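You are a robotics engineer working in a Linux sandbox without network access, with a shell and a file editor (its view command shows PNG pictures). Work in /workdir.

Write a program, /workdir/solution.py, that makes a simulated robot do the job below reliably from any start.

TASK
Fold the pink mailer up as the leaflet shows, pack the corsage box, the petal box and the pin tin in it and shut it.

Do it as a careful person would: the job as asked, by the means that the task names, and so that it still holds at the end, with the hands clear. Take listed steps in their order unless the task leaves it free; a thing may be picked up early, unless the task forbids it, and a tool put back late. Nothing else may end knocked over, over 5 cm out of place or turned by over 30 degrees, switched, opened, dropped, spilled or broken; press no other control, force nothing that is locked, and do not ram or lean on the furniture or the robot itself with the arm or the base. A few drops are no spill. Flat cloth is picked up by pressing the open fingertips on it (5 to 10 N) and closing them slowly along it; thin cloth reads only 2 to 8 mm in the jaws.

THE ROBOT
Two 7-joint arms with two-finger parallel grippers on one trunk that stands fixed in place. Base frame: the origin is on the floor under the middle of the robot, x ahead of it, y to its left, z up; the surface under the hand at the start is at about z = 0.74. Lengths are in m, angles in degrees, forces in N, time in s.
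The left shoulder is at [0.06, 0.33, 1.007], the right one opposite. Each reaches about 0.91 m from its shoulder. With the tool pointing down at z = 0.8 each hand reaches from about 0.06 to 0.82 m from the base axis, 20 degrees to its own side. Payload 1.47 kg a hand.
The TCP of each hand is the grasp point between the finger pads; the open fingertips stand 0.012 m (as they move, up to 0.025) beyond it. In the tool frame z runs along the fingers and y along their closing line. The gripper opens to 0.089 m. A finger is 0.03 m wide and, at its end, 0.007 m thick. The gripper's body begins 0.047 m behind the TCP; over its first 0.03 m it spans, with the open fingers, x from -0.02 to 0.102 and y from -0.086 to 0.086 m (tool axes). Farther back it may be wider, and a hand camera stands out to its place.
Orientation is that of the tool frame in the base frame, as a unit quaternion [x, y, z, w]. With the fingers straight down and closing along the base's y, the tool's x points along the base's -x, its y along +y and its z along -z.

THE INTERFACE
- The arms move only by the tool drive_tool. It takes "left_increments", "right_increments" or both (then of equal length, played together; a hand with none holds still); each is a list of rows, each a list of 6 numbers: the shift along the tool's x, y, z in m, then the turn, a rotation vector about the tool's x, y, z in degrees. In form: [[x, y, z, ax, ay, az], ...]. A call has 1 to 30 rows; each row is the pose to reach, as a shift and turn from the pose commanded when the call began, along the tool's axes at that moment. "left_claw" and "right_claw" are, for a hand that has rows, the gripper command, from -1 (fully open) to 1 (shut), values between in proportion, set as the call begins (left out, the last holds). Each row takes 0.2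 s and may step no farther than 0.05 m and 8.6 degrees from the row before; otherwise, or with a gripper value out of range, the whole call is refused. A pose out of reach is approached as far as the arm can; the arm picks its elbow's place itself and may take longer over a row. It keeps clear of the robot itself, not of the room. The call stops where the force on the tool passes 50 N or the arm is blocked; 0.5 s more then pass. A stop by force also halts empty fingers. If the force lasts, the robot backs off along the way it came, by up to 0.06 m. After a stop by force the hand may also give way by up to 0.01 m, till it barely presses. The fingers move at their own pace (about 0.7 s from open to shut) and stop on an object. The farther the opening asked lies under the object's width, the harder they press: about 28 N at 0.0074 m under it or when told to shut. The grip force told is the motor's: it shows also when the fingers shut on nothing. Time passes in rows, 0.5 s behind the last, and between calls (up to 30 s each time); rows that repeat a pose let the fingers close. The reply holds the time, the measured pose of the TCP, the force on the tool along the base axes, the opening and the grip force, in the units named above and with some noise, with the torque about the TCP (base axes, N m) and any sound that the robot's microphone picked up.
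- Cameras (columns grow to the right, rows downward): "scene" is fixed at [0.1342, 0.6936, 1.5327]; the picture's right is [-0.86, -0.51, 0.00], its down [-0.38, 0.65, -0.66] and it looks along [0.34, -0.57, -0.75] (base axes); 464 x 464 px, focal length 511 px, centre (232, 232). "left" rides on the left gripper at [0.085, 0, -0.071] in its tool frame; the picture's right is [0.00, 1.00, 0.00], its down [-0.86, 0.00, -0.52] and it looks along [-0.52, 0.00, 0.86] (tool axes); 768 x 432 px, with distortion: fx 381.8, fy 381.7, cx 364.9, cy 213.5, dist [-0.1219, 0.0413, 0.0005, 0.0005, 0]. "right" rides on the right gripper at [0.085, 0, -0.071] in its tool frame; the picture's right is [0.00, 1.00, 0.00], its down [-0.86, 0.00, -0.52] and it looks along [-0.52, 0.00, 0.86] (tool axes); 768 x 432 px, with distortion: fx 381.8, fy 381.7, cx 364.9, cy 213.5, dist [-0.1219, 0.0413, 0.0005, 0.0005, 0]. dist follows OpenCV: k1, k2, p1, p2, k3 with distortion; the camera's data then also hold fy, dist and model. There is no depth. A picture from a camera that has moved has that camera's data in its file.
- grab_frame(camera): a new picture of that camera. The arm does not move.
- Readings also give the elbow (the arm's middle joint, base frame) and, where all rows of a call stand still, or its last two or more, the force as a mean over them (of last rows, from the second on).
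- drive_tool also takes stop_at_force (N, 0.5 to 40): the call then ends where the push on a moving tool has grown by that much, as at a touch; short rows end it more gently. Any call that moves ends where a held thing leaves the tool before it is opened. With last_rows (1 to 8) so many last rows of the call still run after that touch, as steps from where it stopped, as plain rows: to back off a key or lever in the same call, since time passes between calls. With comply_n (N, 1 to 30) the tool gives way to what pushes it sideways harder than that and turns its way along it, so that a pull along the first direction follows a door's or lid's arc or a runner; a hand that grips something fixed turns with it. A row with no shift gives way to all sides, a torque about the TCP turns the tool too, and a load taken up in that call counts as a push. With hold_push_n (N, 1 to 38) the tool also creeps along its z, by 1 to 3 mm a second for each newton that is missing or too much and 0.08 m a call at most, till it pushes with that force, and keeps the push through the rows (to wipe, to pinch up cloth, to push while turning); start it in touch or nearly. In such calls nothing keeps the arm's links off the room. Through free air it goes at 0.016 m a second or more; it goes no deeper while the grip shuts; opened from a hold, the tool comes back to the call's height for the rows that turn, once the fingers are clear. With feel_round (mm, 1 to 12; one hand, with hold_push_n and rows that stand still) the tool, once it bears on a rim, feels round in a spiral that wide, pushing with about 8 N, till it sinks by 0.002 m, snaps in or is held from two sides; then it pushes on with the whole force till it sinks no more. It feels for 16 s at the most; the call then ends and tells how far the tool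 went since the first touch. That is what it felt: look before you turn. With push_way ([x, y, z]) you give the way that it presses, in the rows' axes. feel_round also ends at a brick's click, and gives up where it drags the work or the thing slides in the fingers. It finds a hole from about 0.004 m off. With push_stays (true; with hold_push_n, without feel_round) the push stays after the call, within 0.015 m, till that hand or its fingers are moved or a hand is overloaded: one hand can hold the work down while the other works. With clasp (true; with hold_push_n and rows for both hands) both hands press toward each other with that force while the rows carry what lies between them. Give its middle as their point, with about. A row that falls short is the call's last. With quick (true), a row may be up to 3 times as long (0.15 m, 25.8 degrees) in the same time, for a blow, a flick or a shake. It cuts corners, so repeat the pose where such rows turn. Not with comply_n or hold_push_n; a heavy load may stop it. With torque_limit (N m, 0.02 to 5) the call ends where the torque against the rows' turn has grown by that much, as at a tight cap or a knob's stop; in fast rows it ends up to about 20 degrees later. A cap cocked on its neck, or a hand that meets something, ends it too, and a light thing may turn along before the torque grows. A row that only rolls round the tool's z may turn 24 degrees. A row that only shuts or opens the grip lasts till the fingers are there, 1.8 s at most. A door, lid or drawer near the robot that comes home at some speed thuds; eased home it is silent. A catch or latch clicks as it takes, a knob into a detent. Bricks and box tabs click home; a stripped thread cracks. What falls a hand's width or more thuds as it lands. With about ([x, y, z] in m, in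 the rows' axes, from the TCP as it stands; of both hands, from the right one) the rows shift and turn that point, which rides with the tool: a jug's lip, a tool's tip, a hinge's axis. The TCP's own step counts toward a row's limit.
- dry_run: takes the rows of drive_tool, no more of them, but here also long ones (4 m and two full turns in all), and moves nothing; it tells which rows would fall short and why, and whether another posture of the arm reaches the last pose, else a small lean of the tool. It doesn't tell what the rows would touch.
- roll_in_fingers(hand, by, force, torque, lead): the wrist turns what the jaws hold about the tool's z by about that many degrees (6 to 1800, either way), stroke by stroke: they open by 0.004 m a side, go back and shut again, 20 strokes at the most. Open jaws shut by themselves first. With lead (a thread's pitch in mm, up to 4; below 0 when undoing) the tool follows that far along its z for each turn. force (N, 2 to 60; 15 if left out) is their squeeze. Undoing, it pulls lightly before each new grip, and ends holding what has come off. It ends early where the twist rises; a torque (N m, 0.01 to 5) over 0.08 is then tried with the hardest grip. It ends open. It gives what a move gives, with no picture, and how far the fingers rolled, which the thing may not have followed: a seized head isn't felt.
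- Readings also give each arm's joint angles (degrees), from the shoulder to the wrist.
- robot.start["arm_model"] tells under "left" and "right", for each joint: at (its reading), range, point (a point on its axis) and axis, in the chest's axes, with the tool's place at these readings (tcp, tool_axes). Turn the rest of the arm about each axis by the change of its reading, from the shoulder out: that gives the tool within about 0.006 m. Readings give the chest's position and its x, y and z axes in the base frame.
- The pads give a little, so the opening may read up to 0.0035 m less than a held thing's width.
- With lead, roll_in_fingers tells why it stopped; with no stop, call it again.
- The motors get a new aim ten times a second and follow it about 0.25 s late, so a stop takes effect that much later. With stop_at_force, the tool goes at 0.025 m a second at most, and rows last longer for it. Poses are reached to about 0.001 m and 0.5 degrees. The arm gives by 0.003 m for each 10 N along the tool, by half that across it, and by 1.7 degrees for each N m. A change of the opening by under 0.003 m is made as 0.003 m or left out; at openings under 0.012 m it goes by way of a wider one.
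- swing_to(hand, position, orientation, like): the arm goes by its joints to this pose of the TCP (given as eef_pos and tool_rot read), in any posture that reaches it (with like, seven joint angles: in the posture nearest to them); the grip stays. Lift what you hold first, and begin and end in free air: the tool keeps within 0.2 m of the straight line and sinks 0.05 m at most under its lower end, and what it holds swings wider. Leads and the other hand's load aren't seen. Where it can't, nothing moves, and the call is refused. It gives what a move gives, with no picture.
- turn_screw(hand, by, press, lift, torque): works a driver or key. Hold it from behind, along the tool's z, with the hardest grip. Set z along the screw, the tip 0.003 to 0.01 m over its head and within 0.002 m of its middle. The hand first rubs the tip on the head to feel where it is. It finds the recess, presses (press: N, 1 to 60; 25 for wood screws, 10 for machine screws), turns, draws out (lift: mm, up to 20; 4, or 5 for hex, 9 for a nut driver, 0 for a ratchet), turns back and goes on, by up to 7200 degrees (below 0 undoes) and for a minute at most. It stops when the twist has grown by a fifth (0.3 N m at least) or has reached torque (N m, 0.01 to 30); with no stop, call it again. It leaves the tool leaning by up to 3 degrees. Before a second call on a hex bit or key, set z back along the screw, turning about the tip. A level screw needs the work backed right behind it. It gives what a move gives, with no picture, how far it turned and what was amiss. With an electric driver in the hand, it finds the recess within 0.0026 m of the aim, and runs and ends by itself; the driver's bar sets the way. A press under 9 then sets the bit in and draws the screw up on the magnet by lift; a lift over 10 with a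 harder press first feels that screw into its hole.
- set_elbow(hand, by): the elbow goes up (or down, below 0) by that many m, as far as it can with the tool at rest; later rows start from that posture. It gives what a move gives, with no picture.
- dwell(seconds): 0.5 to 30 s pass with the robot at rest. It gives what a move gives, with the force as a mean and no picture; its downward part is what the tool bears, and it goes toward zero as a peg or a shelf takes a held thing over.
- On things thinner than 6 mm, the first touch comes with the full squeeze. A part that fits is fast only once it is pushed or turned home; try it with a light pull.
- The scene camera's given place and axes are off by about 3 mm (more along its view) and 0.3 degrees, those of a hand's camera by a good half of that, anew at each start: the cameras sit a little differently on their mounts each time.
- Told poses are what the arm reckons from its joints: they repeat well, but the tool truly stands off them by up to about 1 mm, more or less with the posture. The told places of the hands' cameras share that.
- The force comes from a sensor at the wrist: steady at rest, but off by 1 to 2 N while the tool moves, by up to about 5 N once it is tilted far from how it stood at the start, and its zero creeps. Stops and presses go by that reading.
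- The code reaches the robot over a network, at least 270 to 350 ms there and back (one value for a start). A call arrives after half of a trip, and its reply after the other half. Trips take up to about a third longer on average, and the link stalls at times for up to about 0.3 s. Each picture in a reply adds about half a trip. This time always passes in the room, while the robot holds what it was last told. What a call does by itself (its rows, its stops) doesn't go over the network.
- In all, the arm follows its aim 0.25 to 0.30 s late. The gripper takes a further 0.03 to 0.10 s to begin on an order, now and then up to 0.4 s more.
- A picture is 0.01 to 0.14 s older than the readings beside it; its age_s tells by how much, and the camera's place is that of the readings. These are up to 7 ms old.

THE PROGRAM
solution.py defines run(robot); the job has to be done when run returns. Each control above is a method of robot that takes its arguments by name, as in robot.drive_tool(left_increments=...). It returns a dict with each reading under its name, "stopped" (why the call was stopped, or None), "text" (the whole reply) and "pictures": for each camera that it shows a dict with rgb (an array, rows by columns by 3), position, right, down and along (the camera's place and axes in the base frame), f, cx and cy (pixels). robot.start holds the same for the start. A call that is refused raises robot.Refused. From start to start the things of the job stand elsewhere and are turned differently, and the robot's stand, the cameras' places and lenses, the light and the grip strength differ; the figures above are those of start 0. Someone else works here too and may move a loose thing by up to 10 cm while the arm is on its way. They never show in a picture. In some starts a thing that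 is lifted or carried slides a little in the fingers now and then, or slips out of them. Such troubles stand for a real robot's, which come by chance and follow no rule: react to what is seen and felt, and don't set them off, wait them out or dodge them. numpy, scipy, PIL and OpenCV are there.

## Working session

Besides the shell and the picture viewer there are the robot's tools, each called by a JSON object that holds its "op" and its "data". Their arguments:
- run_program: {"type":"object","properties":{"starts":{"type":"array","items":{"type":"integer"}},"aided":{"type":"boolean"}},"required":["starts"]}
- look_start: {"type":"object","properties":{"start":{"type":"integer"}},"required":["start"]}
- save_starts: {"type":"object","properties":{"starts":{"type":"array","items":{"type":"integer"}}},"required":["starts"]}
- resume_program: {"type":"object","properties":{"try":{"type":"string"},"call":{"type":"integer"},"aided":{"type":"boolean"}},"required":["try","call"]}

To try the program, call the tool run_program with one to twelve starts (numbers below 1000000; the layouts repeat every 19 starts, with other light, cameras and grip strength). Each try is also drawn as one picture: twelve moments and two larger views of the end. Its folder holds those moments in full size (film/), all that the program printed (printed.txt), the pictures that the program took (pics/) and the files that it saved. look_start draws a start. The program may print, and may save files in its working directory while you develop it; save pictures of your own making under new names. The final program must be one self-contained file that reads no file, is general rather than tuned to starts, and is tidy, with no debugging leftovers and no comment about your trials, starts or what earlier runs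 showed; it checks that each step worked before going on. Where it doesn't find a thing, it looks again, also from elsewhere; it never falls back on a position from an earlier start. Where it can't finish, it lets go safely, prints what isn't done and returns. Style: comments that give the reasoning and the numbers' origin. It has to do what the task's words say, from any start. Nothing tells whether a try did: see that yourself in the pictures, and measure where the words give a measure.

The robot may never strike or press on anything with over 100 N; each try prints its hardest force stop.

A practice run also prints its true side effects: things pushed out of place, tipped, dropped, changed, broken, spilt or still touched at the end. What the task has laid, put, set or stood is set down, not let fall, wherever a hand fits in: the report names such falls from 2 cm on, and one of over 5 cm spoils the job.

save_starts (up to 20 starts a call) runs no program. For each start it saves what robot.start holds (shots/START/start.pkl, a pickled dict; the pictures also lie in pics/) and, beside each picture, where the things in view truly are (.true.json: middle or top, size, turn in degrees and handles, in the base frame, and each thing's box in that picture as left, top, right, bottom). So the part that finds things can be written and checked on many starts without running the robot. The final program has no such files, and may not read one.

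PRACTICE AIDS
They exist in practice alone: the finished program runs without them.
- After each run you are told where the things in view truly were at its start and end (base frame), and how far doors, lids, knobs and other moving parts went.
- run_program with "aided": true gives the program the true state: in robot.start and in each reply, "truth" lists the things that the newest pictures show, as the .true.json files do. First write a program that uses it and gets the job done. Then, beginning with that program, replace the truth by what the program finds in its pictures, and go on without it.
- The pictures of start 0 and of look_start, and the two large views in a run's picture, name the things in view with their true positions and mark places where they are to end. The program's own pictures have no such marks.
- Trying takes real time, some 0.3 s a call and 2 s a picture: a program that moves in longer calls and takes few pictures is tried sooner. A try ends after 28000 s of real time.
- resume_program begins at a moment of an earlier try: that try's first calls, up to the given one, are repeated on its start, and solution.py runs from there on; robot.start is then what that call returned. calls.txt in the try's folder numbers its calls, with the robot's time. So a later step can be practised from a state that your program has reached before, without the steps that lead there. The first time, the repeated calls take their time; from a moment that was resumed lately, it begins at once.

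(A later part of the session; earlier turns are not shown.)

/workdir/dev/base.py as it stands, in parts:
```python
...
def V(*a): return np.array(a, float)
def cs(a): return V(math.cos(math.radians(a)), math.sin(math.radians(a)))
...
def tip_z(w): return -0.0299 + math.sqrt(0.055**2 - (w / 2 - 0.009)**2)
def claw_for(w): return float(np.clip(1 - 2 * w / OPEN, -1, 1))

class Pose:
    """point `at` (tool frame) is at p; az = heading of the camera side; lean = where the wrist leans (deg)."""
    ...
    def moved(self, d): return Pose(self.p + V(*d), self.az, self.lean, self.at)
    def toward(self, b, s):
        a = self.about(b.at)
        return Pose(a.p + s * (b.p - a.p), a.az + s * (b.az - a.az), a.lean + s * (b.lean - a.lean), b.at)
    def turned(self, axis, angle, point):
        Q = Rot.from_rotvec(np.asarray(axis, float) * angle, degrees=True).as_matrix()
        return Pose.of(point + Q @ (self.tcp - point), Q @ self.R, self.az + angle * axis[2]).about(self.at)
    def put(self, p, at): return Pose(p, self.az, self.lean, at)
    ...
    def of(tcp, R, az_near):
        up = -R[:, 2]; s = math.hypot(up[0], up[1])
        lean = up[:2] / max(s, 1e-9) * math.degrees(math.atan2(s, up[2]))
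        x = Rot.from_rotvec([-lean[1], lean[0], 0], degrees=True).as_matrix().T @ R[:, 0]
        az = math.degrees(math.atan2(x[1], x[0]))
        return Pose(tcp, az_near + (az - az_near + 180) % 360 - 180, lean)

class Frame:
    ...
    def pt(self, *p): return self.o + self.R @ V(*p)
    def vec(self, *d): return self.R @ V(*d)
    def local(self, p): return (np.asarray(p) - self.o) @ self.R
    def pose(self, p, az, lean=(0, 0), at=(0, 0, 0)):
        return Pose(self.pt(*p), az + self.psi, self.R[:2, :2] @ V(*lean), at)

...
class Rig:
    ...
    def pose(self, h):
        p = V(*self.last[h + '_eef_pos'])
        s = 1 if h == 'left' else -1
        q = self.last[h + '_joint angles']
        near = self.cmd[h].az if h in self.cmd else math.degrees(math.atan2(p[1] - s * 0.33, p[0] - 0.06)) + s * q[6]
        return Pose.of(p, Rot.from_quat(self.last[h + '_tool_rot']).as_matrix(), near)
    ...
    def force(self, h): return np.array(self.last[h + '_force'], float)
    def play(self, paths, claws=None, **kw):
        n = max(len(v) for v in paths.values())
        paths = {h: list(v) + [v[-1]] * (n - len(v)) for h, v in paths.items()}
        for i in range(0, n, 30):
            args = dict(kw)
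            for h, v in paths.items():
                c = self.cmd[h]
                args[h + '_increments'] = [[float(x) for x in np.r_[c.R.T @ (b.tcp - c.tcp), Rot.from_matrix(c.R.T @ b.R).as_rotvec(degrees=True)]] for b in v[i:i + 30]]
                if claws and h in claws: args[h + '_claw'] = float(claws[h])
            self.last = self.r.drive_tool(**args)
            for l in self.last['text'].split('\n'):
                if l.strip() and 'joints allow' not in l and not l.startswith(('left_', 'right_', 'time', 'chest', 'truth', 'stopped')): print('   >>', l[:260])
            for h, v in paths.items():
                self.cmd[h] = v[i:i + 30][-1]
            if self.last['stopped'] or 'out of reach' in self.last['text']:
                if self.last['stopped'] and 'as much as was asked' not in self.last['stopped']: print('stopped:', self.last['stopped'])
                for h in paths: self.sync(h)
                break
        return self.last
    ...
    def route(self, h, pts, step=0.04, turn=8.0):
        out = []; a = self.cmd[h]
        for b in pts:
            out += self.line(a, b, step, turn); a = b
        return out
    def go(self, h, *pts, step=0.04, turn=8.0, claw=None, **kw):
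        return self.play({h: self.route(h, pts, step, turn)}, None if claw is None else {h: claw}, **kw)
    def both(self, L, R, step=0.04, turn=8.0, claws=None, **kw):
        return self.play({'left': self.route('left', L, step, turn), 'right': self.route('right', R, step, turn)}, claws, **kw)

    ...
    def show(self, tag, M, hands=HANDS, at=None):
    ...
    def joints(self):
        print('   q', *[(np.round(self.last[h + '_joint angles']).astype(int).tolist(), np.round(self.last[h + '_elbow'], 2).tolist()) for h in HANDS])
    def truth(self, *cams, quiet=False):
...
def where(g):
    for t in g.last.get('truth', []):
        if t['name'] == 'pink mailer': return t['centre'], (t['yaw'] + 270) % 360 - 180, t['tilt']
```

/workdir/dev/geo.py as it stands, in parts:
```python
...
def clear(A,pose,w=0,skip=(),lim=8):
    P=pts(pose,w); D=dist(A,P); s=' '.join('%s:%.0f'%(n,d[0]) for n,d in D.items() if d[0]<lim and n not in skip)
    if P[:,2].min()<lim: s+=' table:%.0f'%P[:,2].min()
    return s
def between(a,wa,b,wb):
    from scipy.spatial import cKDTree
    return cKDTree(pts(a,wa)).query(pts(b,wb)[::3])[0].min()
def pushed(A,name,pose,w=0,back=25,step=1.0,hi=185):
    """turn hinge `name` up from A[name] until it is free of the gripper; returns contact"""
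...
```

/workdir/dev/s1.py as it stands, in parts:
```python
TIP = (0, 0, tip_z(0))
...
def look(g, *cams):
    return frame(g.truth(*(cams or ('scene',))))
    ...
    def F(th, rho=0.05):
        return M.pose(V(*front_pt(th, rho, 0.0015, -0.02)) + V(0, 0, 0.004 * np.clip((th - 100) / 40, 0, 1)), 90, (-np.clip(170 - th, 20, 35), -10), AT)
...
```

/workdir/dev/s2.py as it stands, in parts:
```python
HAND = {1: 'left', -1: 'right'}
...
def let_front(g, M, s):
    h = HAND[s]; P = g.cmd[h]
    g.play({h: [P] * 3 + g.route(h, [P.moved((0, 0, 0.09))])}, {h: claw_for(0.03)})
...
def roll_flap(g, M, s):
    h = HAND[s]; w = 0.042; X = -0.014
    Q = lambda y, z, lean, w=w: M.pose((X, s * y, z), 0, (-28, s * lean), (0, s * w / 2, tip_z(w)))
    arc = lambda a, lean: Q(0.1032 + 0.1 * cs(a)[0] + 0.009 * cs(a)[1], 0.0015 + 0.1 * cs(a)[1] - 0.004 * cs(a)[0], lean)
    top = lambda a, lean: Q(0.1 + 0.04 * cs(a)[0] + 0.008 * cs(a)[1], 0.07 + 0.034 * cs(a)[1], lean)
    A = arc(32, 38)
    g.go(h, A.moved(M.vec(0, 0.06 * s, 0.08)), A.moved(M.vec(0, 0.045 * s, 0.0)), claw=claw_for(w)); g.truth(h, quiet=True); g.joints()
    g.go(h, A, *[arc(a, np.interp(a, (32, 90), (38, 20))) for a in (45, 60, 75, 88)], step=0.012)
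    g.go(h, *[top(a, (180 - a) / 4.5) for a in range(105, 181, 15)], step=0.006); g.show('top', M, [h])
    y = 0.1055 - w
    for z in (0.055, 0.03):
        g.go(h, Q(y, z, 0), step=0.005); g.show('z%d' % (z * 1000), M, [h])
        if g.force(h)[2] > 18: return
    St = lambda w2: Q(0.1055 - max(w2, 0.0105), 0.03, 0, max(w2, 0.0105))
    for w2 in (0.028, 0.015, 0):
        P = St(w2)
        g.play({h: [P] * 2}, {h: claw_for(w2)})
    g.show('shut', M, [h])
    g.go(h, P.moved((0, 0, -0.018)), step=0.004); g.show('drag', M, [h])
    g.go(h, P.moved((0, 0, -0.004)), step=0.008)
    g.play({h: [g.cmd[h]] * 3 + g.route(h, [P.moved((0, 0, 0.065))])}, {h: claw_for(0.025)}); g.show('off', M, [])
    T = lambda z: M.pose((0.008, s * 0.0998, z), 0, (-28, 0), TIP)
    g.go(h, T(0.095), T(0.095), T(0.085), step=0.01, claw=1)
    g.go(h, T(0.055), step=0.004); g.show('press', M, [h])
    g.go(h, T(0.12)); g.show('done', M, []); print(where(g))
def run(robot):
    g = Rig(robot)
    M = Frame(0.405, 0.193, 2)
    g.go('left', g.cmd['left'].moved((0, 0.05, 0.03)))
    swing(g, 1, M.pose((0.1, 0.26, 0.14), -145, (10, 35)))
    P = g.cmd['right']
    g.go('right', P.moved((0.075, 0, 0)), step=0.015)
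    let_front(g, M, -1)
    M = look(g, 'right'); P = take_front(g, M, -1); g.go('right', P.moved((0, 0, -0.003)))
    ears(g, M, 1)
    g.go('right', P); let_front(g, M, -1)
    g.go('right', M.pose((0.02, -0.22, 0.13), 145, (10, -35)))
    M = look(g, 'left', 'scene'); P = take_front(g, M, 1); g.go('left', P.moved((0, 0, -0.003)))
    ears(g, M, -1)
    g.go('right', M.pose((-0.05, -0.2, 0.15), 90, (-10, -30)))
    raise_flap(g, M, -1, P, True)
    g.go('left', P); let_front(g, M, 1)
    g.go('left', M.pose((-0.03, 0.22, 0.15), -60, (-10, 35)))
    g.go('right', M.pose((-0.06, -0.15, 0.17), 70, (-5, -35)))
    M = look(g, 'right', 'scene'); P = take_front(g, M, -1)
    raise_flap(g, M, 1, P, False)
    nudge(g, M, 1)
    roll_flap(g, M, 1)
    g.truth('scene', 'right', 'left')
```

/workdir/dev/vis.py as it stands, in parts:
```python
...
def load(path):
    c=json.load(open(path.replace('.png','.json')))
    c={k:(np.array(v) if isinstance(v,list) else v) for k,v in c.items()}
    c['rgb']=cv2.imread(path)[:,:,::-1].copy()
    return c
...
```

{"op": "resume_program", "data": {"try": "028_start0", "call": 119, "aided": true}}

```text
start 0: the program ran to its end; ended at 333 s after 37 calls; force stops 2, the hardest at 57 N; side effects: mailer right side is still touched; mailer right roll is still touched; mailer right inner is still touched; picture: runs/031_start0/film.png
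truly, at the start (base frame, m): pink mailer middle [0.419, 0.2, 0.741], turned -79.0 degrees; corsage box middle [0.517, -0.177, 0.756], turned -90.0 degrees; pink mailer inside top [0.423, 0.201, 0.743], turned -79.0 degrees; petal box middle [0.432, -0.177, 0.755], turned -90.0 degrees; pin tin middle [0.347, -0.177, 0.754], turned -90.0 degrees; order board middle [0.432, -0.177, 0.743], turned -90.0 degrees; pink mailer front wall middle [0.328, 0.183, 0.741], turned to 0.0 degrees (shut 90.0, open 0.0); pink mailer back wall middle [0.511, 0.217, 0.741], turned to -0.0 degrees (shut 90.0, open 0.0); pink mailer left outer wall middle [0.394, 0.333, 0.741], turned to 0.0 degrees (shut 90.0, open 0.0); pink mailer left front ear middle [0.306, 0.309, 0.741], turned to -0.0 degrees (shut 90.0, open 0.0); pink mailer right outer wall middle [0.444, 0.067, 0.741], turned to 0.0 degrees (shut 90.0, open 0.0); pink mailer left back ear middle [0.486, 0.342, 0.741], turned to 0.0 degrees (shut 90.0, open 0.0); pink mailer left wall top middle [0.388, 0.367, 0.741], turned to 0.0 degrees (shut 90.0, open 0.0); pink mailer right front ear middle [0.352, 0.058, 0.741], turned to -0.0 degrees (shut 90.0, open 0.0); pink mailer right back ear middle [0.533, 0.092, 0.741], turned to 0.0 degrees (shut 90.0, open 0.0); pink mailer right wall top middle [0.45, 0.033, 0.741], turned to 0.0 degrees (shut 90.0, open 0.0)
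truly, at the end (base frame, m): pink mailer middle [0.485, 0.207, 0.741], turned -90.0 degrees; corsage box middle [0.517, -0.177, 0.756], turned -90.0 degrees; pink mailer inside top [0.489, 0.207, 0.743], turned -90.0 degrees; pink mailer right wall top middle [0.485, 0.108, 0.804], turned to 98.9 degrees (shut 90.0, open 0.0); pink mailer right inner wall middle [0.485, 0.14, 0.792], turned to 12.6 degrees (shut 90.0, open 0.0); pink mailer right outer wall middle [0.485, 0.104, 0.773], turned to 90.4 degrees (shut 90.0, open 0.0); pink mailer right front ear middle [0.451, 0.108, 0.772], turned to 91.6 degrees (shut 90.0, open 0.0); pink mailer right back ear middle [0.52, 0.108, 0.773], turned to 91.3 degrees (shut 90.0, open 0.0); pink mailer right lid wing middle [0.555, 0.092, 0.865], turned to 0.6 degrees (shut 90.0, open 0.0); pink mailer left wall top middle [0.484, 0.308, 0.804], turned to 93.6 degrees (shut 90.0, open 0.0); pink mailer front wall middle [0.423, 0.207, 0.773], turned to 90.1 degrees (shut 90.0, open 0.0); pink mailer left front ear middle [0.45, 0.307, 0.772], turned to 89.5 degrees (shut 90.0, open 0.0); pink mailer back wall middle [0.547, 0.208, 0.773], turned to 87.9 degrees (shut 90.0, open 0.0); pink mailer left inner wall middle [0.484, 0.304, 0.773], turned to 85.7 degrees (shut 90.0, open 0.0); pink mailer lid middle [0.555, 0.208, 0.864], turned to -3.8 degrees (shut 90.0, open 0.0); pink mailer left outer wall middle [0.484, 0.311, 0.773], turned to 89.6 degrees (shut 90.0, open 0.0)
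truly, parts that move: pink mailer front wall turns from 90 (shut) to 0 (open) degrees: 0 at the start, 0 to 90.3 on the way, 90.1 at the end; pink mailer back wall turns from 90 (shut) to 0 (open) degrees: -0 at the start, -0 to 87.9 on the way, 87.9 at the end; pink mailer left outer wall turns from 90 (shut) to 0 (open) degrees: 0 at the start, 0 to 90.4 on the way, 89.6 at the end; pink mailer left front ear turns from 90 (shut) to 0 (open) degrees: -0 at the start, -36 to 162.1 on the way, 89.5 at the end; pink mailer right outer wall turns from 90 (shut) to 0 (open) degrees: 0 at the start, 0 to 90.4 on the way, 90.4 at the end; pink mailer left back ear turns from 90 (shut) to 0 (open) degrees: 0 at the start, -36.9 to 158.3 on the way, 89.5 at the end; pink mailer left wall top turns from 90 (shut) to 0 (open) degrees: 0 at the start, 0 to 98.7 on the way, 93.6 at the end; pink mailer right front ear turns from 90 (shut) to 0 (open) degrees: -0 at the start, -36 to 169.6 on the way, 91.6 at the end
se is now the measured one
drag       t=291.3 | l p=[-12.3  92.   27.7] e=[0. 0. 0.] F=[1.9 0.8 1.5] w=18.4 | BW=86.0 FW=90.0 LBE=89.4 LFE=89.5 LIW=89.3 LLW=7.8 LOW=89.1 LWT=79.6 RBE=81.8 RFE=87.6 ROW=40.9 RWT=1.3
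   >> stops so far: 1, the hardest at 52 N
   >> stops so far: 1, the hardest at 52 N
off        t=295.7 | BW=86.0 FW=89.9 LBE=89.5 LFE=89.6 LIW=100.0 LLW=7.8 LOW=89.6 LWT=79.2 RBE=81.8 RFE=87.6 ROW=40.9 RWT=1.2
   >> stops so far: 1, the hardest at 52 N
   >> heard: click, click
   >> stops so far: 2, the hardest at 57 N
stopped: stopped in row 8 (left hand): the force on the tool passed its limit at 57 N (the readings are from after the stop); the commanded pose is now the measured one
press      t=300.2 | l p=[11.  96.7 71.7] e=[0. 0. 0.] F=[-0.9  1.   7.2] w=0.0 | FW=89.5 LBE=89.6 LFE=89.6 LIW=85.6 LLW=7.8 LOW=89.8 LWT=94.8 lid=-3.6 RBE=82.8 RFE=87.6 ROW=40.7 RWT=1.2
   >> stops so far: 2, the hardest at 57 N
done       t=301.6 | FW=89.6 LBE=89.5 LFE=89.5 LIW=85.7 LLW=7.8 LOW=89.6 LWT=93.7 lid=-3.6 RBE=82.8 RFE=87.6 ROW=40.7 RWT=1.2
([0.485, 0.195, 0.742], 2.0, 0)
   >> stops so far: 2, the hardest at 57 N
   >> stops so far: 2, the hardest at 57 N
   >> stops so far: 2, the hardest at 57 N
   T ([0.485, 0.195, 0.741], -88.0, 0) LBE=90 LFE=90 LIW=86 LLW=8 LOW=90 LWT=94 RBE=83 RFE=88 RIW=1 RLW=1 ROW=41 RWT=1
   >> stops so far: 2, the hardest at 57 N
   >> stops so far: 2, the hardest at 57 N
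   >> stops so far: 2, the hardest at 57 N
take       t=316.0 | l p=[-62.6  55.5  51. ] e=[-1.1 -0.5 -1. ] F=[-0.2  0.   1.7] w=3.2 | BW=87.4 FW=89.8 LBE=89.5 LFE=89.5 LIW=85.7 LOW=89.6 LWT=93.6 RFE=87.6 RIW=1.3 RLW=0.6 RWT=1.2
   >> stops so far: 2, the hardest at 57 N
   q ([-97, 79, 80, 146, -64, 51, -52], [0.08, 0.62, 1.05]) ([-81, -38, 109, 144, 129, 52, -72], [0.08, -0.13, 1.23])
   >> stops so far: 2, the hardest at 57 N
   >> stops so far: 2, the hardest at 57 N
top        t=326.8 | r p=[-11.3 -59.1  73.4] e=[2.7 0.9 3.4] F=[-1.8 -3.9  8.5] w=43.9 | FW=90.1 LFE=89.5 LIW=85.7 LOW=89.6 LWT=93.6 RBE=90.1 RFE=90.1 RIW=10.6 RLW=0.6 ROW=90.4 RWT=68.1
   >> stops so far: 2, the hardest at 57 N
z55        t=328.5 | r p=[ -8.5 -66.   67.8] e=[ 5.5 -2.5 12.8] F=[ -4.1 -11.2  22.2] w=45.5 | FW=90.1 LFE=89.5 LIW=85.7 LOW=89.6 LWT=93.6 RBE=90.6 RFE=90.9 RIW=7.9 RLW=0.6 ROW=90.4 RWT=89.3
   >> stops so far: 2, the hardest at 57 N
   T ([0.485, 0.207, 0.741], -90.0, 0) BW=88 FW=90 LFE=90 LIW=86 LLW=8 LOW=90 LWT=94 lid=-4 RBE=91 RFE=92 RIW=13 RLW=1 ROW=90 RWT=99
```

```bash
cd /workdir; sed -i "s/'truth', 'stopped'))/'truth', 'stopped', 'stops so far'))/" dev/base.py; grep -v "stops so far" runs/031_start0/printed.txt | head -16 | cut -c1-250; cat runs/031_start0/calls.txt | tail -38 | tr '\n' ';' | sed 's/drive_tool/d/g'
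```

```text
   T ([0.482, 0.193, 0.741], -88.0, 0) BW=78 FW=90 LFE=86 LIW=1 LWT=1 lid=-8 RBE=82 RFE=88 RIW=1 ROW=42 RWT=1
nudge      t=264.3 | l p=[ 80.2 135.  129.4] e=[-0.8 -0.  -0.6] F=[0.  0.3 1. ] w=0.0 | BW=86.9 FW=90.0 LBE=82.4 LIW=1.4 LLW=8.4 LWT=1.3 RBE=82.5 RFE=87.6 RIW=1.3 ROW=40.9 RWT=1.3
nudged     t=267.0 | BW=86.9 FW=90.0 LFE=86.0 LIW=1.4 LLW=7.8 lid=-2.3 RBE=82.5 RFE=87.6 RIW=1.3 ROW=40.9 RWT=1.3
   q ([-97, 26, 60, 142, 47, 35, -79], [0.09, 0.49, 1.26]) ([-80, -49, 118, 115, 100, 58, -110], [0.07, -0.09, 1.18])
top        t=280.8 | l p=[-13.6  60.5  71. ] e=[0.4 0.5 1. ] F=[0.6 2.1 4.8] w=42.8 | FW=89.9 LBE=90.0 LFE=90.0 LIW=11.1 LLW=7.8 LOW=90.4 LWT=75.9 lid=-2.7 RBE=81.9 RFE=87.6 ROW=40.9 RWT=1.3
z55        t=282.5 | l p=[-13.6  62.6  56.5] e=[ 0.4 -0.9  1.5] F=[0.3 0.2 5.9] w=43.2 | BW=85.5 FW=89.9 LBE=90.0 LFE=90.0 LIW=16.1 LLW=7.8 LOW=90.4 LWT=97.2 RBE=81.9 RFE=87.6 ROW=40.9 RWT=1.3
z30        t=284.6 | l p=[-14.8  63.   29.7] e=[-0.8 -0.5 -0.3] F=[ 0.5 -0.9  2.7] w=42.1 | BW=86.0 FW=89.9 LBE=89.7 LFE=89.7 LIW=46.1 LLW=7.8 LOW=90.1 LWT=98.7 RBE=81.9 RFE=87.6 ROW=40.9 RWT=1.3
stopped: stopped in row 2 (left hand): the held thing left the tool; the commanded pose is now the measured one
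shut       t=289.2 | l p=[-14.9  91.4  31. ] e=[-0.9 -3.6  1. ] F=[ 0.4 -4.9  4.1] w=20.0 | BW=86.0 FW=89.8 LBE=89.4 LFE=89.5 LIW=78.3 LLW=7.8 LOW=89.0 LWT=87.1 RBE=81.9 RFE=87.6 ROW=40.9 RWT=1.3
stopped: stopped in row 5 (left hand): the force on the tool passed its limit at 52 N (the readings are from after the stop); the commanded pose is now the measured one
drag       t=291.3 | l p=[-12.3  92.   27.7] e=[0. 0. 0.] F=[1.9 0.8 1.5] w=18.4 | BW=86.0 FW=90.0 LBE=89.4 LFE=89.5 LIW=89.3 LLW=7.8 LOW=89.1 LWT=79.6 RBE=81.8 RFE=87.6 ROW=40.9 RWT=1.3
off        t=295.7 | BW=86.0 FW=89.9 LBE=89.5 LFE=89.6 LIW=100.0 LLW=7.8 LOW=89.6 LWT=79.2 RBE=81.8 RFE=87.6 ROW=40.9 RWT=1.2
   >> heard: click, click
stopped: stopped in row 8 (left hand): the force on the tool passed its limit at 57 N (the readings are from after the stop); the commanded pose is now the measured one
press      t=300.2 | l p=[11.  96.7 71.7] e=[0. 0. 0.] F=[-0.9  1.   7.2] w=0.0 | FW=89.5 LBE=89.6 LFE=89.6 LIW=85.6 LLW=7.8 LOW=89.8 LWT=94.8 lid=-3.6 RBE=82.8 RFE=87.6 ROW=40.7 RWT=1.2
done       t=301.6 | FW=89.6 LBE=89.5 LFE=89.5 LIW=85.7 LLW=7.8 LOW=89.6 LWT=93.7 lid=-3.6 RBE=82.8 RFE=87.6 ROW=40.7 RWT=1.2
119 258.0 s d;120 258.4 s grab_frame;121 259.1 s grab_frame;122 262.1 s d;123 264.3 s d;124 267.0 s d;125 269.6 s d;126 269.9 s grab_frame;127 274.1 s d;128 280.8 s d;129 282.5 s d;130 284.6 s d;131 286.5 s d;132 287.8 s d;133 289.2 s d;134 291.3 s d;135 292.6 s d;136 295.7 s d;137 297.9 s d;138 300.2 s d;139 301.6 s d;140 304.6 s d;141 307.1 s d;142 309.6 s d;143 310.0 s grab_frame;144 310.6 s grab_frame;145 312.7 s d;146 314.5 s d;147 316.0 s d;148 318.4 s d;149 318.8 s grab_frame;150 323.1 s d;151 326.8 s d;152 328.5 s d;153 331.6 s d;154 332.0 s grab_frame;155 332.6 s grab_frame;156 333.1 s grab_frame;
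```

View /workdir/runs/031_start0/film.png

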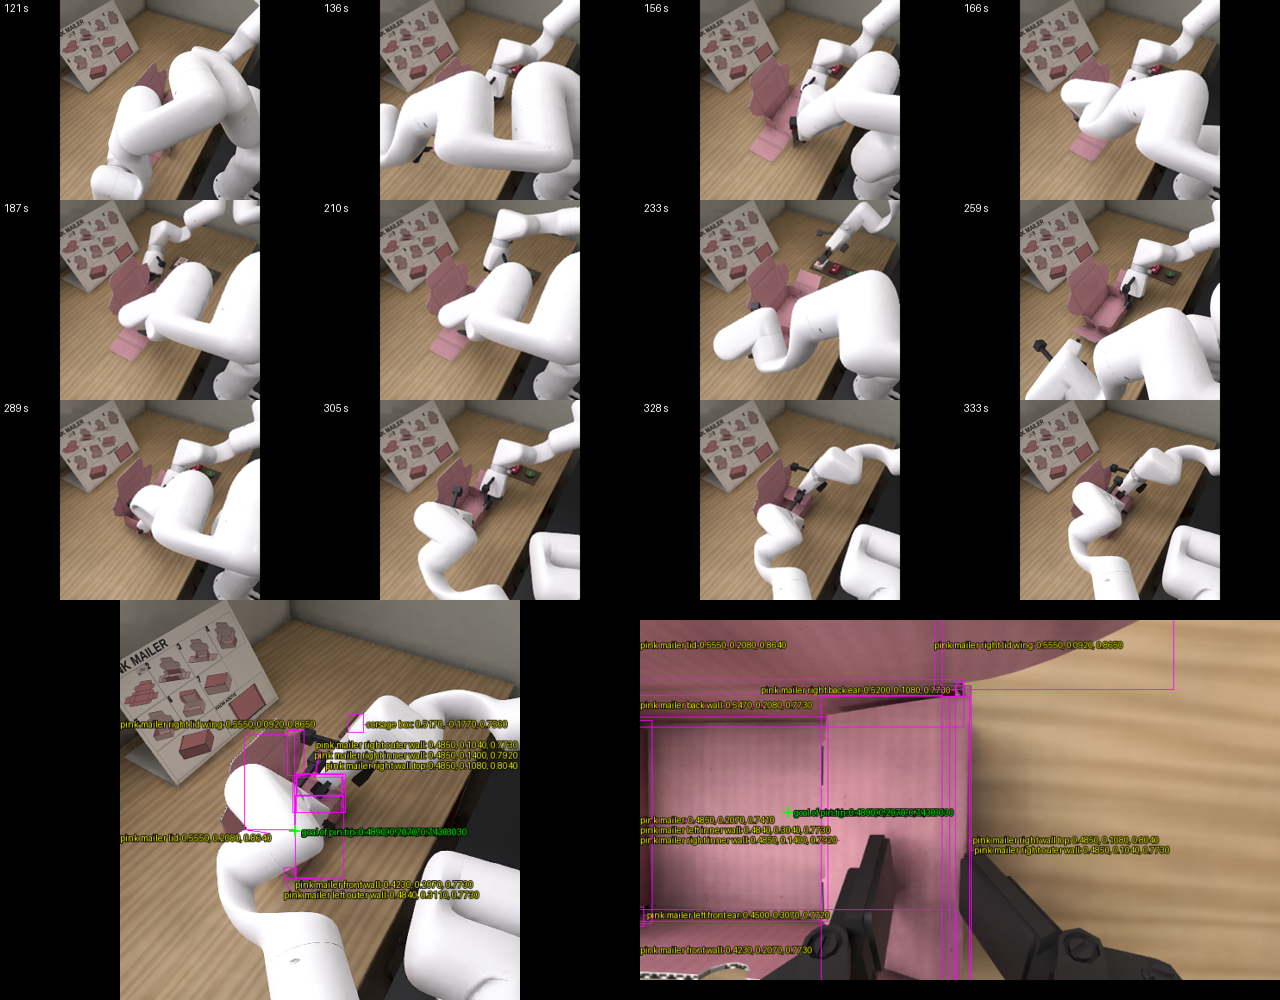

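```bash
cd /workdir; python3 - <<'E'
s=open('dev/s2.py').read()
s=s.replace("w = 0.042; X = -0.014","w = 0.046; X = -0.014")
a=s.index("    y = 0.1055 - w"); b=s.index("def run(robot)")
s=s[:a]+'''    g.go(h, Q(0.110 - w, 0.06, 0), Q(0.110 - w, 0.05, 0), Q(0.1065 - w, 0.026, 0), step=0.005); g.show('down', M, [h])
    if g.force(h)[2] > 18: return
    St = lambda w2, z: Q(0.1055 - max(w2, 0.0105), z, 0, max(w2, 0.0105))
    for w2, z in ((0.033, 0.026), (0.02, 0.028), (0, 0.031), (0, 0.034), (0, 0.037), (0, 0.04)):
        P = St(w2, z)
        g.play({h: [P] * 3}, {h: claw_for(w2)}); g.show('w%d' % (w2 * 1000), M, [h])
        if g.last[h + '_opening'] < 0.0115: break
    g.go(h, P.moved((0, 0, -0.016)), step=0.0015, stop_at_force=12); g.show('drag', M, [h])
    g.play({h: [g.cmd[h].moved((0, 0, 0.002))] * 3 + g.route(h, [P.moved((0, 0, 0.065))])}, {h: claw_for(0.025)}); g.show('off', M, [])
    T = lambda z: M.pose((0.008, s * 0.0998, z), 0, (-28, 0), TIP)
    g.go(h, T(0.095), T(0.095), T(0.082), step=0.01, claw=1)
    g.go(h, T(0.055), step=0.0015, stop_at_force=18); g.show('press', M, [h])
    g.go(h, T(0.12)); g.show('done', M, []); print(where(g))
'''+s[b:]
open('dev/s2.py','w').write(s)
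E
cat > dev/e9.py <<'E'
def run(robot):
    g = Rig(robot)
    M = look(g, 'left', 'scene')
    roll_flap(g, M, -1)
    let_front(g, M, 1)
    g.truth('scene', 'right', 'left')
E
cat dev/base.py dev/s1.py dev/s2.py dev/e9.py > solution.py
```

```text
(no output)
```

{"op": "resume_program", "data": {"try": "031_start0", "call": 147, "aided": true}}

```text
start 0: the program ran to its end; ended at 352 s after 19 calls; force stops 2, the hardest at 57 N; side effects: none; picture: runs/032_start0/film.png
truly, at the start (base frame, m): pink mailer middle [0.419, 0.2, 0.741], turned -79.0 degrees; corsage box middle [0.517, -0.177, 0.756], turned -90.0 degrees; pink mailer inside top [0.423, 0.201, 0.743], turned -79.0 degrees; petal box middle [0.432, -0.177, 0.755], turned -90.0 degrees; pin tin middle [0.347, -0.177, 0.754], turned -90.0 degrees; order board middle [0.432, -0.177, 0.743], turned -90.0 degrees; pink mailer front wall middle [0.328, 0.183, 0.741], turned to 0.0 degrees (shut 90.0, open 0.0); pink mailer back wall middle [0.511, 0.217, 0.741], turned to -0.0 degrees (shut 90.0, open 0.0); pink mailer left outer wall middle [0.394, 0.333, 0.741], turned to 0.0 degrees (shut 90.0, open 0.0); pink mailer left front ear middle [0.306, 0.309, 0.741], turned to -0.0 degrees (shut 90.0, open 0.0); pink mailer right outer wall middle [0.444, 0.067, 0.741], turned to 0.0 degrees (shut 90.0, open 0.0); pink mailer left back ear middle [0.486, 0.342, 0.741], turned to 0.0 degrees (shut 90.0, open 0.0); pink mailer left wall top middle [0.388, 0.367, 0.741], turned to 0.0 degrees (shut 90.0, open 0.0); pink mailer right front ear middle [0.352, 0.058, 0.741], turned to -0.0 degrees (shut 90.0, open 0.0); pink mailer right back ear middle [0.533, 0.092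, 0.741], turned to 0.0 degrees (shut 90.0, open 0.0); pink mailer right wall top middle [0.45, 0.033, 0.741], turned to 0.0 degrees (shut 90.0, open 0.0)
truly, at the end (base frame, m): pink mailer middle [0.485, 0.196, 0.741], turned -88.0 degrees; corsage box middle [0.517, -0.177, 0.756], turned -90.0 degrees; pink mailer inside top [0.489, 0.196, 0.743], turned -88.0 degrees; petal box middle [0.432, -0.177, 0.755], turned -90.0 degrees; pin tin middle [0.347, -0.177, 0.754], turned -90.0 degrees; pink mailer right wall top middle [0.488, 0.095, 0.805], turned to 84.2 degrees (shut 90.0, open 0.0); pink mailer right lid wing middle [0.556, 0.083, 0.865], turned to 0.6 degrees (shut 90.0, open 0.0); pink mailer right inner wall middle [0.488, 0.099, 0.774], turned to 95.1 degrees (shut 90.0, open 0.0); pink mailer right outer wall middle [0.488, 0.092, 0.773], turned to 89.6 degrees (shut 90.0, open 0.0); pink mailer left wall top middle [0.481, 0.296, 0.804], turned to 93.6 degrees (shut 90.0, open 0.0); pink mailer right front ear middle [0.454, 0.094, 0.772], turned to 89.5 degrees (shut 90.0, open 0.0); pink mailer right back ear middle [0.523, 0.097, 0.772], turned to 89.5 degrees (shut 90.0, open 0.0); pink mailer left front ear middle [0.447, 0.294, 0.772], turned to 89.5 degrees (shut 90.0, open 0.0); pink mailer front wall middle [0.423, 0.193, 0.773], turned to 90.3 degrees (shut 90.0, open 0.0); pink mailer lid middle [0.552, 0.198, 0.864], turned to -3.8 degrees (shut 90.0, open 0.0); pink mailer left inner wall middle [0.481, 0.292, 0.773], turned to 85.8 degrees (shut 90.0, open 0.0)
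truly, parts that move: pink mailer front wall turns from 90 (shut) to 0 (open) degrees: 0 at the start, 0 to 90.4 on the way, 90.3 at the end; pink mailer back wall turns from 90 (shut) to 0 (open) degrees: -0 at the start, -0 to 87.5 on the way, 87.5 at the end; pink mailer left outer wall turns from 90 (shut) to 0 (open) degrees: 0 at the start, 0 to 90.4 on the way, 89.6 at the end; pink mailer left front ear turns from 90 (shut) to 0 (open) degrees: -0 at the start, -0 to 89.5 on the way, 89.5 at the end; pink mailer right outer wall turns from 90 (shut) to 0 (open) degrees: 0 at the start, 0 to 90.4 on the way, 89.6 at the end; pink mailer left back ear turns from 90 (shut) to 0 (open) degrees: 0 at the start, 0 to 90 on the way, 89.5 at the end; pink mailer left wall top turns from 90 (shut) to 0 (open) degrees: 0 at the start, 0 to 98.7 on the way, 93.6 at the end; pink mailer right front ear turns from 90 (shut) to 0 (open) degrees: -0 at the start, -0 to 90 on the way, 89.5 at the end
   T ([0.484, 0.195, 0.742], -88.0, 0) BW=87 FW=90 LFE=90 LIW=86 LLW=8 LOW=90 LWT=94 lid=-4 RFE=88 RIW=1 RLW=1 ROW=41 RWT=1
   q ([-97, 79, 80, 146, -64, 51, -52], [0.08, 0.62, 1.05]) ([-81, -37, 109, 144, 127, 52, -72], [0.08, -0.13, 1.23])
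top        t=327.8 | r p=[-14.1 -60.4  70.6] e=[-0.1 -0.4  0.6] F=[ 0.1 -1.2  2.9] w=46.7 | FW=90.1 LFE=89.5 LIW=85.7 LOW=89.6 LWT=93.6 RBE=90.0 RFE=90.0 RIW=11.5 RLW=0.6 ROW=90.4 RWT=74.9
down       t=330.9 | r p=[-13.9 -59.7  27.1] e=[0.1 0.8 1.1] F=[-0.6  0.5  3.2] w=47.1 | FW=90.1 LBE=89.5 LFE=89.5 LIW=85.7 LOW=89.6 LWT=93.6 RBE=89.7 RFE=89.7 RIW=47.9 ROW=90.2 RWT=99.1
w33        t=332.5 | r p=[-14.1 -72.5  26.4] e=[-0.1  0.   0.4] F=[0.4 1.  0.5] w=32.0 | FW=90.1 LBE=89.5 LFE=89.5 LIW=85.7 LOW=89.6 LWT=93.6 RBE=89.6 RFE=89.6 RIW=54.3 ROW=89.8 RWT=98.7
w20        t=334.1 | r p=[-13.8 -84.1  28.5] e=[0.2 1.4 0.5] F=[ 0.1  2.5 -1.6] w=23.9 | FW=90.1 LBE=89.5 LFE=89.5 LIW=85.7 LOW=89.6 LWT=93.6 RBE=89.5 RFE=89.5 RIW=67.0 ROW=89.1 RWT=95.0
w0         t=335.6 | r p=[-13.6 -94.9  30.7] e=[ 0.4  0.1 -0.3] F=[ 0.9  2.2 -1.6] w=9.7 | FW=90.4 LBE=89.5 LFE=89.5 LIW=85.8 LOW=89.6 LWT=93.6 RBE=89.6 RFE=89.6 RIW=109.9 ROW=90.0 RWT=70.2
drag       t=338.3 | r p=[-13.5 -94.5  28.6] e=[0. 0. 0.] F=[0.3 0.8 0.5] w=9.2 | FW=90.3 LBE=89.5 LFE=89.5 LIW=85.8 LOW=89.6 LWT=93.6 RBE=89.6 RFE=89.6 RIW=109.5 ROW=90.0 RWT=70.6
off        t=340.3 | FW=90.3 LFE=89.5 LIW=85.8 LOW=89.6 LWT=93.6 RBE=89.6 RFE=89.6 RIW=102.2 RLW=0.6 ROW=89.7 RWT=77.0
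   >> heard: click, click
press      t=346.4 | r p=[  7.4 -99.3  73.7] e=[0. 0. 0.] F=[-0.9 -0.6  1.9] w=0.0 | FW=90.3 LFE=89.5 LIW=85.8 LOW=89.6 LWT=93.6 RBE=89.5 RFE=89.5 RIW=95.1 RLW=0.6 ROW=89.6 RWT=84.2
done       t=347.7 | FW=90.3 LBE=89.5 LFE=89.5 LIW=85.8 LOW=89.6 LWT=93.6 RFE=89.5 RIW=95.1 RLW=0.6 ROW=89.6 RWT=84.2
([0.484, 0.196, 0.742], 2.0, 0)
   T ([0.485, 0.196, 0.741], -88.0, 0) FW=90 LFE=90 LIW=86 LOW=90 LWT=94 lid=-4 RBE=90 RFE=90 RIW=95 RLW=1 ROW=90 RWT=84
```

```bash
cd /workdir
tail -2 runs/032_start0/calls.txt; python3 - <<'E'
import json,glob
for k in range(19):
    T={}
    for f in glob.glob(f'shots/{k}/pics/*.true.json'):
        d=json.load(open(f)); d=d if isinstance(d,list) else d.get('things',d)
        for t in d: T[t['name']]=t
    s='%2d'%k
    for n in ('order board','corsage box','petal box','pin tin'):
        t=T.get(n); s+=' | %s'%((t['centre'][:2],t['yaw']) if t else None,)
    print(s)
print(T['corsage box'])
E
```

```text
165 351.2 s grab_frame
166 351.8 s grab_frame
 0 | ([0.432, -0.177], -90.0) | ([0.517, -0.177], -90.0) | ([0.432, -0.177], -90.0) | ([0.347, -0.177], -90.0)
 1 | ([0.533, -0.214], 93.0) | ([0.448, -0.217], 93.0) | ([0.533, -0.214], 93.0) | ([0.618, -0.21], 93.0)
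 2 | None | ([0.432, -0.273], 82.0) | ([0.516, -0.285], 82.0) | ([0.6, -0.296], 82.0)
 3 | ([0.41, -0.272], 68.0) | ([0.331, -0.241], 68.0) | ([0.41, -0.272], 68.0) | ([0.489, -0.303], 68.0)
 4 | ([0.567, -0.204], -147.0) | ([0.614, -0.275], -147.0) | ([0.567, -0.204], -147.0) | ([0.52, -0.133], -147.0)
 5 | ([0.567, -0.239], -25.0) | ([0.603, -0.161], -25.0) | ([0.567, -0.239], -25.0) | ([0.532, -0.316], -25.0)
 6 | ([0.511, -0.119], -133.0) | ([0.573, -0.177], -133.0) | ([0.511, -0.119], -133.0) | ([0.449, -0.061], -133.0)
 7 | ([0.351, -0.158], 84.0) | ([0.267, -0.149], 84.0) | ([0.351, -0.158], 84.0) | ([0.436, -0.167], 84.0)
 8 | ([0.559, -0.066], 34.0) | ([0.511, 0.004], 34.0) | ([0.559, -0.066], 34.0) | ([0.607, -0.136], 34.0)
 9 | ([0.504, -0.2], -139.0) | ([0.56, -0.264], -139.0) | ([0.504, -0.2], -139.0) | ([0.449, -0.136], -139.0)
10 | ([0.495, -0.146], 106.0) | ([0.413, -0.169], 106.0) | ([0.495, -0.146], 106.0) | ([0.576, -0.123], 106.0)
11 | ([0.418, -0.304], 88.0) | ([0.333, -0.3], 88.0) | ([0.418, -0.304], 88.0) | ([0.502, -0.307], 88.0)
12 | ([0.38, -0.306], -170.0) | ([0.395, -0.389], -170.0) | ([0.38, -0.306], -170.0) | ([0.365, -0.222], -170.0)
13 | ([0.448, -0.153], -137.0) | ([0.507, -0.215], -137.0) | ([0.448, -0.153], -137.0) | ([0.39, -0.091], -137.0)
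14 | ([0.47, -0.159], -46.0) | ([0.531, -0.099], -46.0) | ([0.47, -0.159], -46.0) | ([0.409, -0.218], -46.0)
15 | ([0.486, -0.156], 35.0) | ([0.436, -0.087], 35.0) | ([0.486, -0.156], 35.0) | ([0.535, -0.226], 35.0)
16 | None | ([0.571, -0.187], -1.0) | ([0.569, -0.272], -1.0) | ([0.567, -0.357], -1.0)
17 | ([0.458, -0.355], 121.0) | ([0.385, -0.398], 121.0) | ([0.458, -0.355], 121.0) | ([0.531, -0.311], 121.0)
18 | None | ([0.47, -0.239], -132.0) | ([0.407, -0.183], -132.0) | ([0.343, -0.127], -132.0)
{'name': 'corsage box', 'centre': [0.47, -0.239, 0.756], 'size': [0.08, 0.05, 0.02], 'yaw': -132.0, 'tilt': 0, 'foot_top_z': [0.746, 0.766], 'box': [-41, 112, 18, 191]}
```

```bash
cd /workdir; cat > dev/s3.py <<'E'
ITEMS = {'corsage box': (0.05, 0.02, -0.038, -0.054), 'petal box': (0.045, 0.018, 0.040, 0.0555), 'pin tin': (0.045, 0.017, 0.002, None)}
def pack(g, M, name, c, yaw):
    h = 'right'; wid, hei, y, y2 = ITEMS[name]
    head = math.degrees(math.atan2(c[1] + 0.33, c[0] - 0.06))
    az = head - 30 + (yaw - head + 30) % 180
    at = (0, 0, tip_z(wid)); up = hei - 0.011
    G = Pose((c[0], c[1], 0.746 + up), az, (0, 0), at)
    g.go(h, G.moved((0, 0, 0.12)), G.moved((0, 0, 0.03)), claw=claw_for(wid + 0.018))
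    g.go(h, G, step=0.01)
    g.play({h: [G]}, {h: claw_for(wid - 0.008)}); g.show('grip', M, [h])
    D = M.pose((0.002 if y2 else -0.008, y, 0.003 + up), 180 if y2 else 90, (0, 0), at)
    g.go(h, G.moved((0, 0, 0.1)), D.put(M.pt(-0.02, -0.24, 0.12), at), D.moved((0, 0, 0.1)), D.moved((0, 0, 0.012)), step=0.03)
    g.go(h, D.moved((0, 0, -0.002)), step=0.002, stop_at_force=3); g.show('set', M, [h])
    c = g.cmd[h]
    g.play({h: [c] * 3 + g.route(h, [c.moved((0, 0, 0.03))], 0.01)}, {h: claw_for(wid + 0.007)})
    if y2:
        s = np.sign(y); F = lambda y, z: M.pose((0.002, y - s * (wid / 2 + 0.007), z), 180, (0, 0), TIP)
        g.go(h, F(y - s * 0.008, 0.04), F(y - s * 0.008, 0.04), F(y - s * 0.008, 0.014), step=0.01, claw=1)
        g.go(h, F(y2, 0.014), F(y2 - s * 0.008, 0.014), step=0.005)
    g.go(h, g.cmd[h].moved((-0.01, 0, 0.11)))
    T = g.truth(h, quiet=True)
    print(name, [(np.round(M.local(T[n]['centre']) * 1000), T[n]['yaw'], T[n]['tilt']) for n in ITEMS if n in T], where(g))
HINGE = (0.0635, 0, 0.0645)
def lid_pose(M, A, x, y, u, az, lean, at):
    """pose given for an upright lid (x behind it, u above its hinge), turned to the lid's angle A"""
    return M.pose((HINGE[0] + x, y, HINGE[2] + u), az, lean, at).turned(M.vec(0, 1, 0), 90 - A, M.pt(*HINGE))
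def fold_poses(M, A, s, part):
    def Q(x, t, back, w):
        at = (0, s * w / 2, tip_z(w))
        if part == 'flap': return lid_pose(M, A, x, s * 0.01, 0.12 + t, -90 * s, (back, 12 * s), at)
        return lid_pose(M, A, x, s * (0.092 + t), 0.072, -90 * s, (0, 75 * s), at).turned(V(0, 0, -s), back, M.pt(HINGE[0] + x, s * (0.092 + t), 0))
    return Q
W_ROLL = 0.046
def fold_path(Q):
    w = W_ROLL
    arc = lambda a: Q(-0.039 * cs(a)[1] + 0.014 * cs(a)[0], 0.037 * cs(a)[0] + 0.004 * cs(a)[1], 15 * (1 - a / 90), w)
    return [Q(0.035, 0.1, 15, w), Q(0.03, 0.04, 15, w)], [arc(a) for a in range(0, 91, 15)] + [Q(-0.039, -0.01, 0, w), Q(0.003 - w, -0.033, 0, w)]
def fold(g, M, A, s, part):
    h = HAND[s]; Q = fold_poses(M, A, s, part)
    come, roll = fold_path(Q)
    g.go(h, *come, claw=claw_for(W_ROLL)); g.joints(); g.truth(h, quiet=True)
    g.go(h, *roll, step=0.007); g.show('rolled', M)
    for w in (0.03, 0.016, 0, 0):
        g.play({h: [Q(0.0015 - max(w, 0.007), -0.033, 0, max(w, 0.007))] * 3}, {h: claw_for(w)})
        if g.last[h + '_opening'] < 0.009: break
    g.show('flat', M)
def unfold(g, M, A, s, part):
    h = HAND[s]; Q = fold_poses(M, A, s, part)
    for w in (0.025, 0.045, 0.07): g.play({h: [Q(0.003 - w, -0.033, 0, w)] * 2}, {h: claw_for(w)})
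    g.go(h, Q(0.008 - w, -0.03, 0, w), Q(0.008 - w, 0.06, 0, w), step=0.025); g.show('free', M, [])
def hold_lid(g, M, A, s):
    h = HAND[s]; P = lambda y: lid_pose(M, A, -0.001, s * y, 0.034 + (y - 0.074) * 0.27, -90 * s, (0, 75 * s), TIP)
    g.go(h, P(0.2).moved((0, 0, 0.04)), P(0.17), claw=claw_for(0.045)); g.joints(); g.truth(h, quiet=True)
    g.go(h, P(0.074), step=0.015)
    g.play({h: [P(0.074)]}, {h: 1}); g.show('lid held', M, [h])
    return P
def press_pose(M, s, z): return M.pose((-0.035, s * 0.102, z), 180, (-10, 45 * s), TIP)
def push_pose(M, A, s=1):
    back = np.interp(A, (85, 150), (32, 5))
    P = M.pose((0, 0, 0), 0, (back, 25 * s), TIP)
    e, n = M.vec(cs(A)[0], 0, cs(A)[1]), M.vec(cs(A)[1], 0, -cs(A)[0])
    h = 0.015 * abs(n @ P.R[:, 0]) + 0.006 * abs(n @ P.R[:, 1]) + 0.0015
    return P.put(M.pt(*HINGE) + 0.092 * e + h * n + M.vec(0, 0.01 * s, 0), TIP)
def guide_pose(M, x, z=0.079): return M.pose((x, -0.01, z), 180, (-38, -20), (-0.015, 0, tip_z(0)))
def shut(g, M, A):
    g.go('left', push_pose(M, A).moved(M.vec(0.03, 0.17, 0.06)), push_pose(M, A).moved(M.vec(0.03, 0, 0.04)), push_pose(M, A).moved(M.vec(0.02, 0, 0)), claw=1); g.joints()
    for a0, a1 in ((A, 112), (112, 128), (128, 144)):
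        g.go('left', *[push_pose(M, a) for a in np.linspace(a0, a1, 6)], step=0.01); g.show('A%d' % a1, M)
    g.go('right', g.cmd['right'].moved(M.vec(0, -0.02, 0.02)), guide_pose(M, -0.11, 0.1).moved(M.vec(0, -0.1, 0)), guide_pose(M, -0.1, 0.09), guide_pose(M, -0.075), step=0.03); g.joints(); g.truth('right', 'left')
    g.go('right', guide_pose(M, -0.05), step=0.005)
    g.go('left', *[push_pose(M, a) for a in np.linspace(144, 160, 6)], step=0.005); g.show('A160', M)
    g.go('right', guide_pose(M, -0.09, 0.09), guide_pose(M, -0.12, 0.11).moved(M.vec(0, -0.06, 0)), step=0.02)
    for a in (170, 176, 180, 183, 186):
        g.go('left', push_pose(M, a), step=0.003); g.show('A%d' % a, M, ['left'])
        if g.force('left')[2] > 22: break
    g.go('left', g.cmd['left'].moved((0, 0, 0.1)), step=0.02); g.show('up', M, []); g.truth('left', 'right', 'scene')
E
cat > dev/p_lid.py <<'E'
from geo import *
for f in ('s1','s2','s3'): exec(open(f+'.py').read())
M=Frame(0,0,0,0)
B=dict(FW=90,BW=88,lid=-4,LFE=90,LBE=90,RBE=90,RFE=90,LOW=90,ROW=90,LWT=90,RWT=90,LIW=90,RIW=90)
H=lid_pose(M,84,0,-0.074,0.034,90,(0,-75),TIP); print('hold',clear(B,H,45,[],12))
for s,part,n,o,wo in ((1,'flap','TF',H,3),(1,'wing','LLW',H,3),(-1,'wing','RLW',fold_poses(M,84,1,'wing')(-0.005,-0.033,0,0.007),7)):
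    come,roll=fold_path(fold_poses(M,84,s,part)); print(n)
    prev=come[1]
    for P in come+roll:
        if P in roll:
            for k in range(1,6): hit=pushed(B,n,prev.toward(P,k/5),46)
            prev=P
        else: B.setdefault(n,0); hit=None
        print('  %4.0f'%B[n],None if hit is None else np.round(hit[0][:2]),clear(B,P,46,[n],10),'other %.0f'%between(P,46,o,wo),np.round(P.tcp*1000))
    B[n]=100
for A in (84,100,115,130,144,160,180):
    B['lid']=A-88; P=push_pose(M,A)
    print(A,clear(B,P,0,[],12),'| press',clear(B,press_pose(M,-1,0.07),0,['RWT','ROW','RIW','RFE'],12),'%.0f'%between(P,0,press_pose(M,-1,0.07),0),'| guide',clear(B,guide_pose(M,-0.05),0,[],12),'%.0f'%between(P,0,guide_pose(M,-0.05),0))
E
cd dev; python3 p_lid.py
```

```text
hold RLW:-1
TF
     0 None  other 144 [151.  14. 293.]
     0 None  other 127 [140.  14. 234.]
     0 None  other 120 [124.  14. 232.]
    11 [294.  24.]  other 118 [112.  14. 234.]
    27 [279.  25.]  other 114 [101.  14. 234.]
    46 [280.  25.]  other 110 [ 89.  15. 231.]
    63 [283.  25.]  other 104 [ 79.  15. 226.]
    79 [286.  25.]  other 99 [ 70.  15. 220.]
    92 [284.  25.] lid:5 other 93 [ 63.  15. 212.]
   112 [286.  25.] lid:5 other 83 [ 61.  15. 198.]
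   133 [301.  25.] lid:1 other 68 [ 55.  15. 176.]
LLW
     0 None  other 257 [134. 206. 136.]
     0 None  other 199 [129. 146. 137.]
     0 None  other 191 [113. 143. 138.]
    13 [210. 139.]  other 191 [102. 144. 139.]
    30 [211. 125.]  other 189 [ 91. 143. 140.]
    49 [211. 127.]  other 185 [ 80. 139. 142.]
    66 [211. 130.]  other 180 [ 70. 134. 142.]
    80 [211. 133.]  other 173 [ 62. 127. 143.]
    93 [211. 131.] lid:5 other 166 [ 56. 118. 144.]
   113 [211. 134.] lid:5 other 153 [ 56. 104. 144.]
   132 [207. 148.] lid:1 other 131 [ 52.  81. 144.]
RLW
     0 None  other 240 [ 134. -206.  136.]
     0 None  other 181 [ 129. -146.  137.]
     0 None  other 173 [ 113. -143.  138.]
    13 [ 210. -139.]  other 173 [ 102. -144.  139.]
    30 [ 211. -125.]  other 170 [  91. -143.  140.]
    49 [ 211. -127.]  other 166 [  80. -139.  142.]
    66 [ 211. -130.]  other 161 [  70. -134.  142.]
    80 [ 211. -133.]  other 154 [  62. -127.  143.]
    93 [ 211. -131.] lid:5 other 147 [  56. -118.  144.]
   113 [ 211. -134.] lid:5 other 133 [  56. -104.  144.]
   132 [ 207. -148.] lid:1 other 110 [ 52. -81. 144.]
84 lid:-0 TF:9 | press FW:11 157 | guide FW:1 151
100 lid:-0 TF:11 | press FW:11 141 | guide FW:1 130
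115 lid:-0 | press FW:11 129 | guide FW:1 108
130 lid:-0 | press FW:11 120 | guide FW:1 84
144 lid:-0 | press FW:11 115 | guide FW:1 TF:-1 60
160 lid:-0 | press FW:11 lid:10 TF:8 RLW:8 103 | guide FW:1 TF:-1 33
180 lid:0 TF:12 | press FW:11 lid:6 TF:12 RLW:7 97 | guide FW:1 lid:4 TF:4 14
```

```bash
cd /workdir; sed -i 's/W_ROLL = 0.046/W_ROLL = 0.051/; s/Q(0.003 - w, -0.033, 0, w)\]$/Q(-0.041, -0.033, 0, w)]/; s/z=0.079/z=0.082/' dev/s3.py
cat > dev/e9.py <<'E'
def run(robot):
    g = Rig(robot)
    M = Frame(0.485, 0.196, 2)
    g.cmd['right'] = Pose.of(g.cmd['right'].tcp, g.cmd['right'].R, 0)
    g.cmd['left'] = Pose.of(g.cmd['left'].tcp, g.cmd['left'].R, -90)
    g.both([M.pose((-0.03, 0.3, 0.17), -90, (0, 50))], [Pose((0.43, -0.05, 0.92), 60)])
    for n, x in (('corsage box', 0.517), ('petal box', 0.432), ('pin tin', 0.347)):
        pack(g, M, n, (x, -0.177), -90)
    g.go('right', M.pose((0.0, -0.22, 0.17), 90, (0, -45))); g.joints()
    M = look(g, 'right', 'left', 'scene'); A = 84
    P = hold_lid(g, M, A, -1)
    g.go('left', M.pose((0.05, 0.2, 0.3), -90, (10, 30)))
    fold(g, M, A, 1, 'flap'); unfold(g, M, A, 1, 'flap')
    g.go('left', M.pose((0.1, 0.2, 0.25), -90, (10, 50)))
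    fold(g, M, A, 1, 'wing')
    g.play({'right': [P(0.074)] * 3 + g.route('right', [P(0.19)])}, {'right': claw_for(0.045)})
    fold(g, M, A, -1, 'wing'); unfold(g, M, A, -1, 'wing')
    g.go('right', press_pose(M, -1, 0.09).moved(M.vec(0, -0.08, 0.04)), press_pose(M, -1, 0.085), claw=1)
    g.go('right', press_pose(M, -1, 0.06), step=0.002, stop_at_force=6); g.show('press', M, ['right'])
    unfold(g, M, A, 1, 'wing')
    shut(g, M, A)
E
cat dev/base.py dev/s1.py dev/s2.py dev/s3.py dev/e9.py > solution.py
```

```text
(no output)
```

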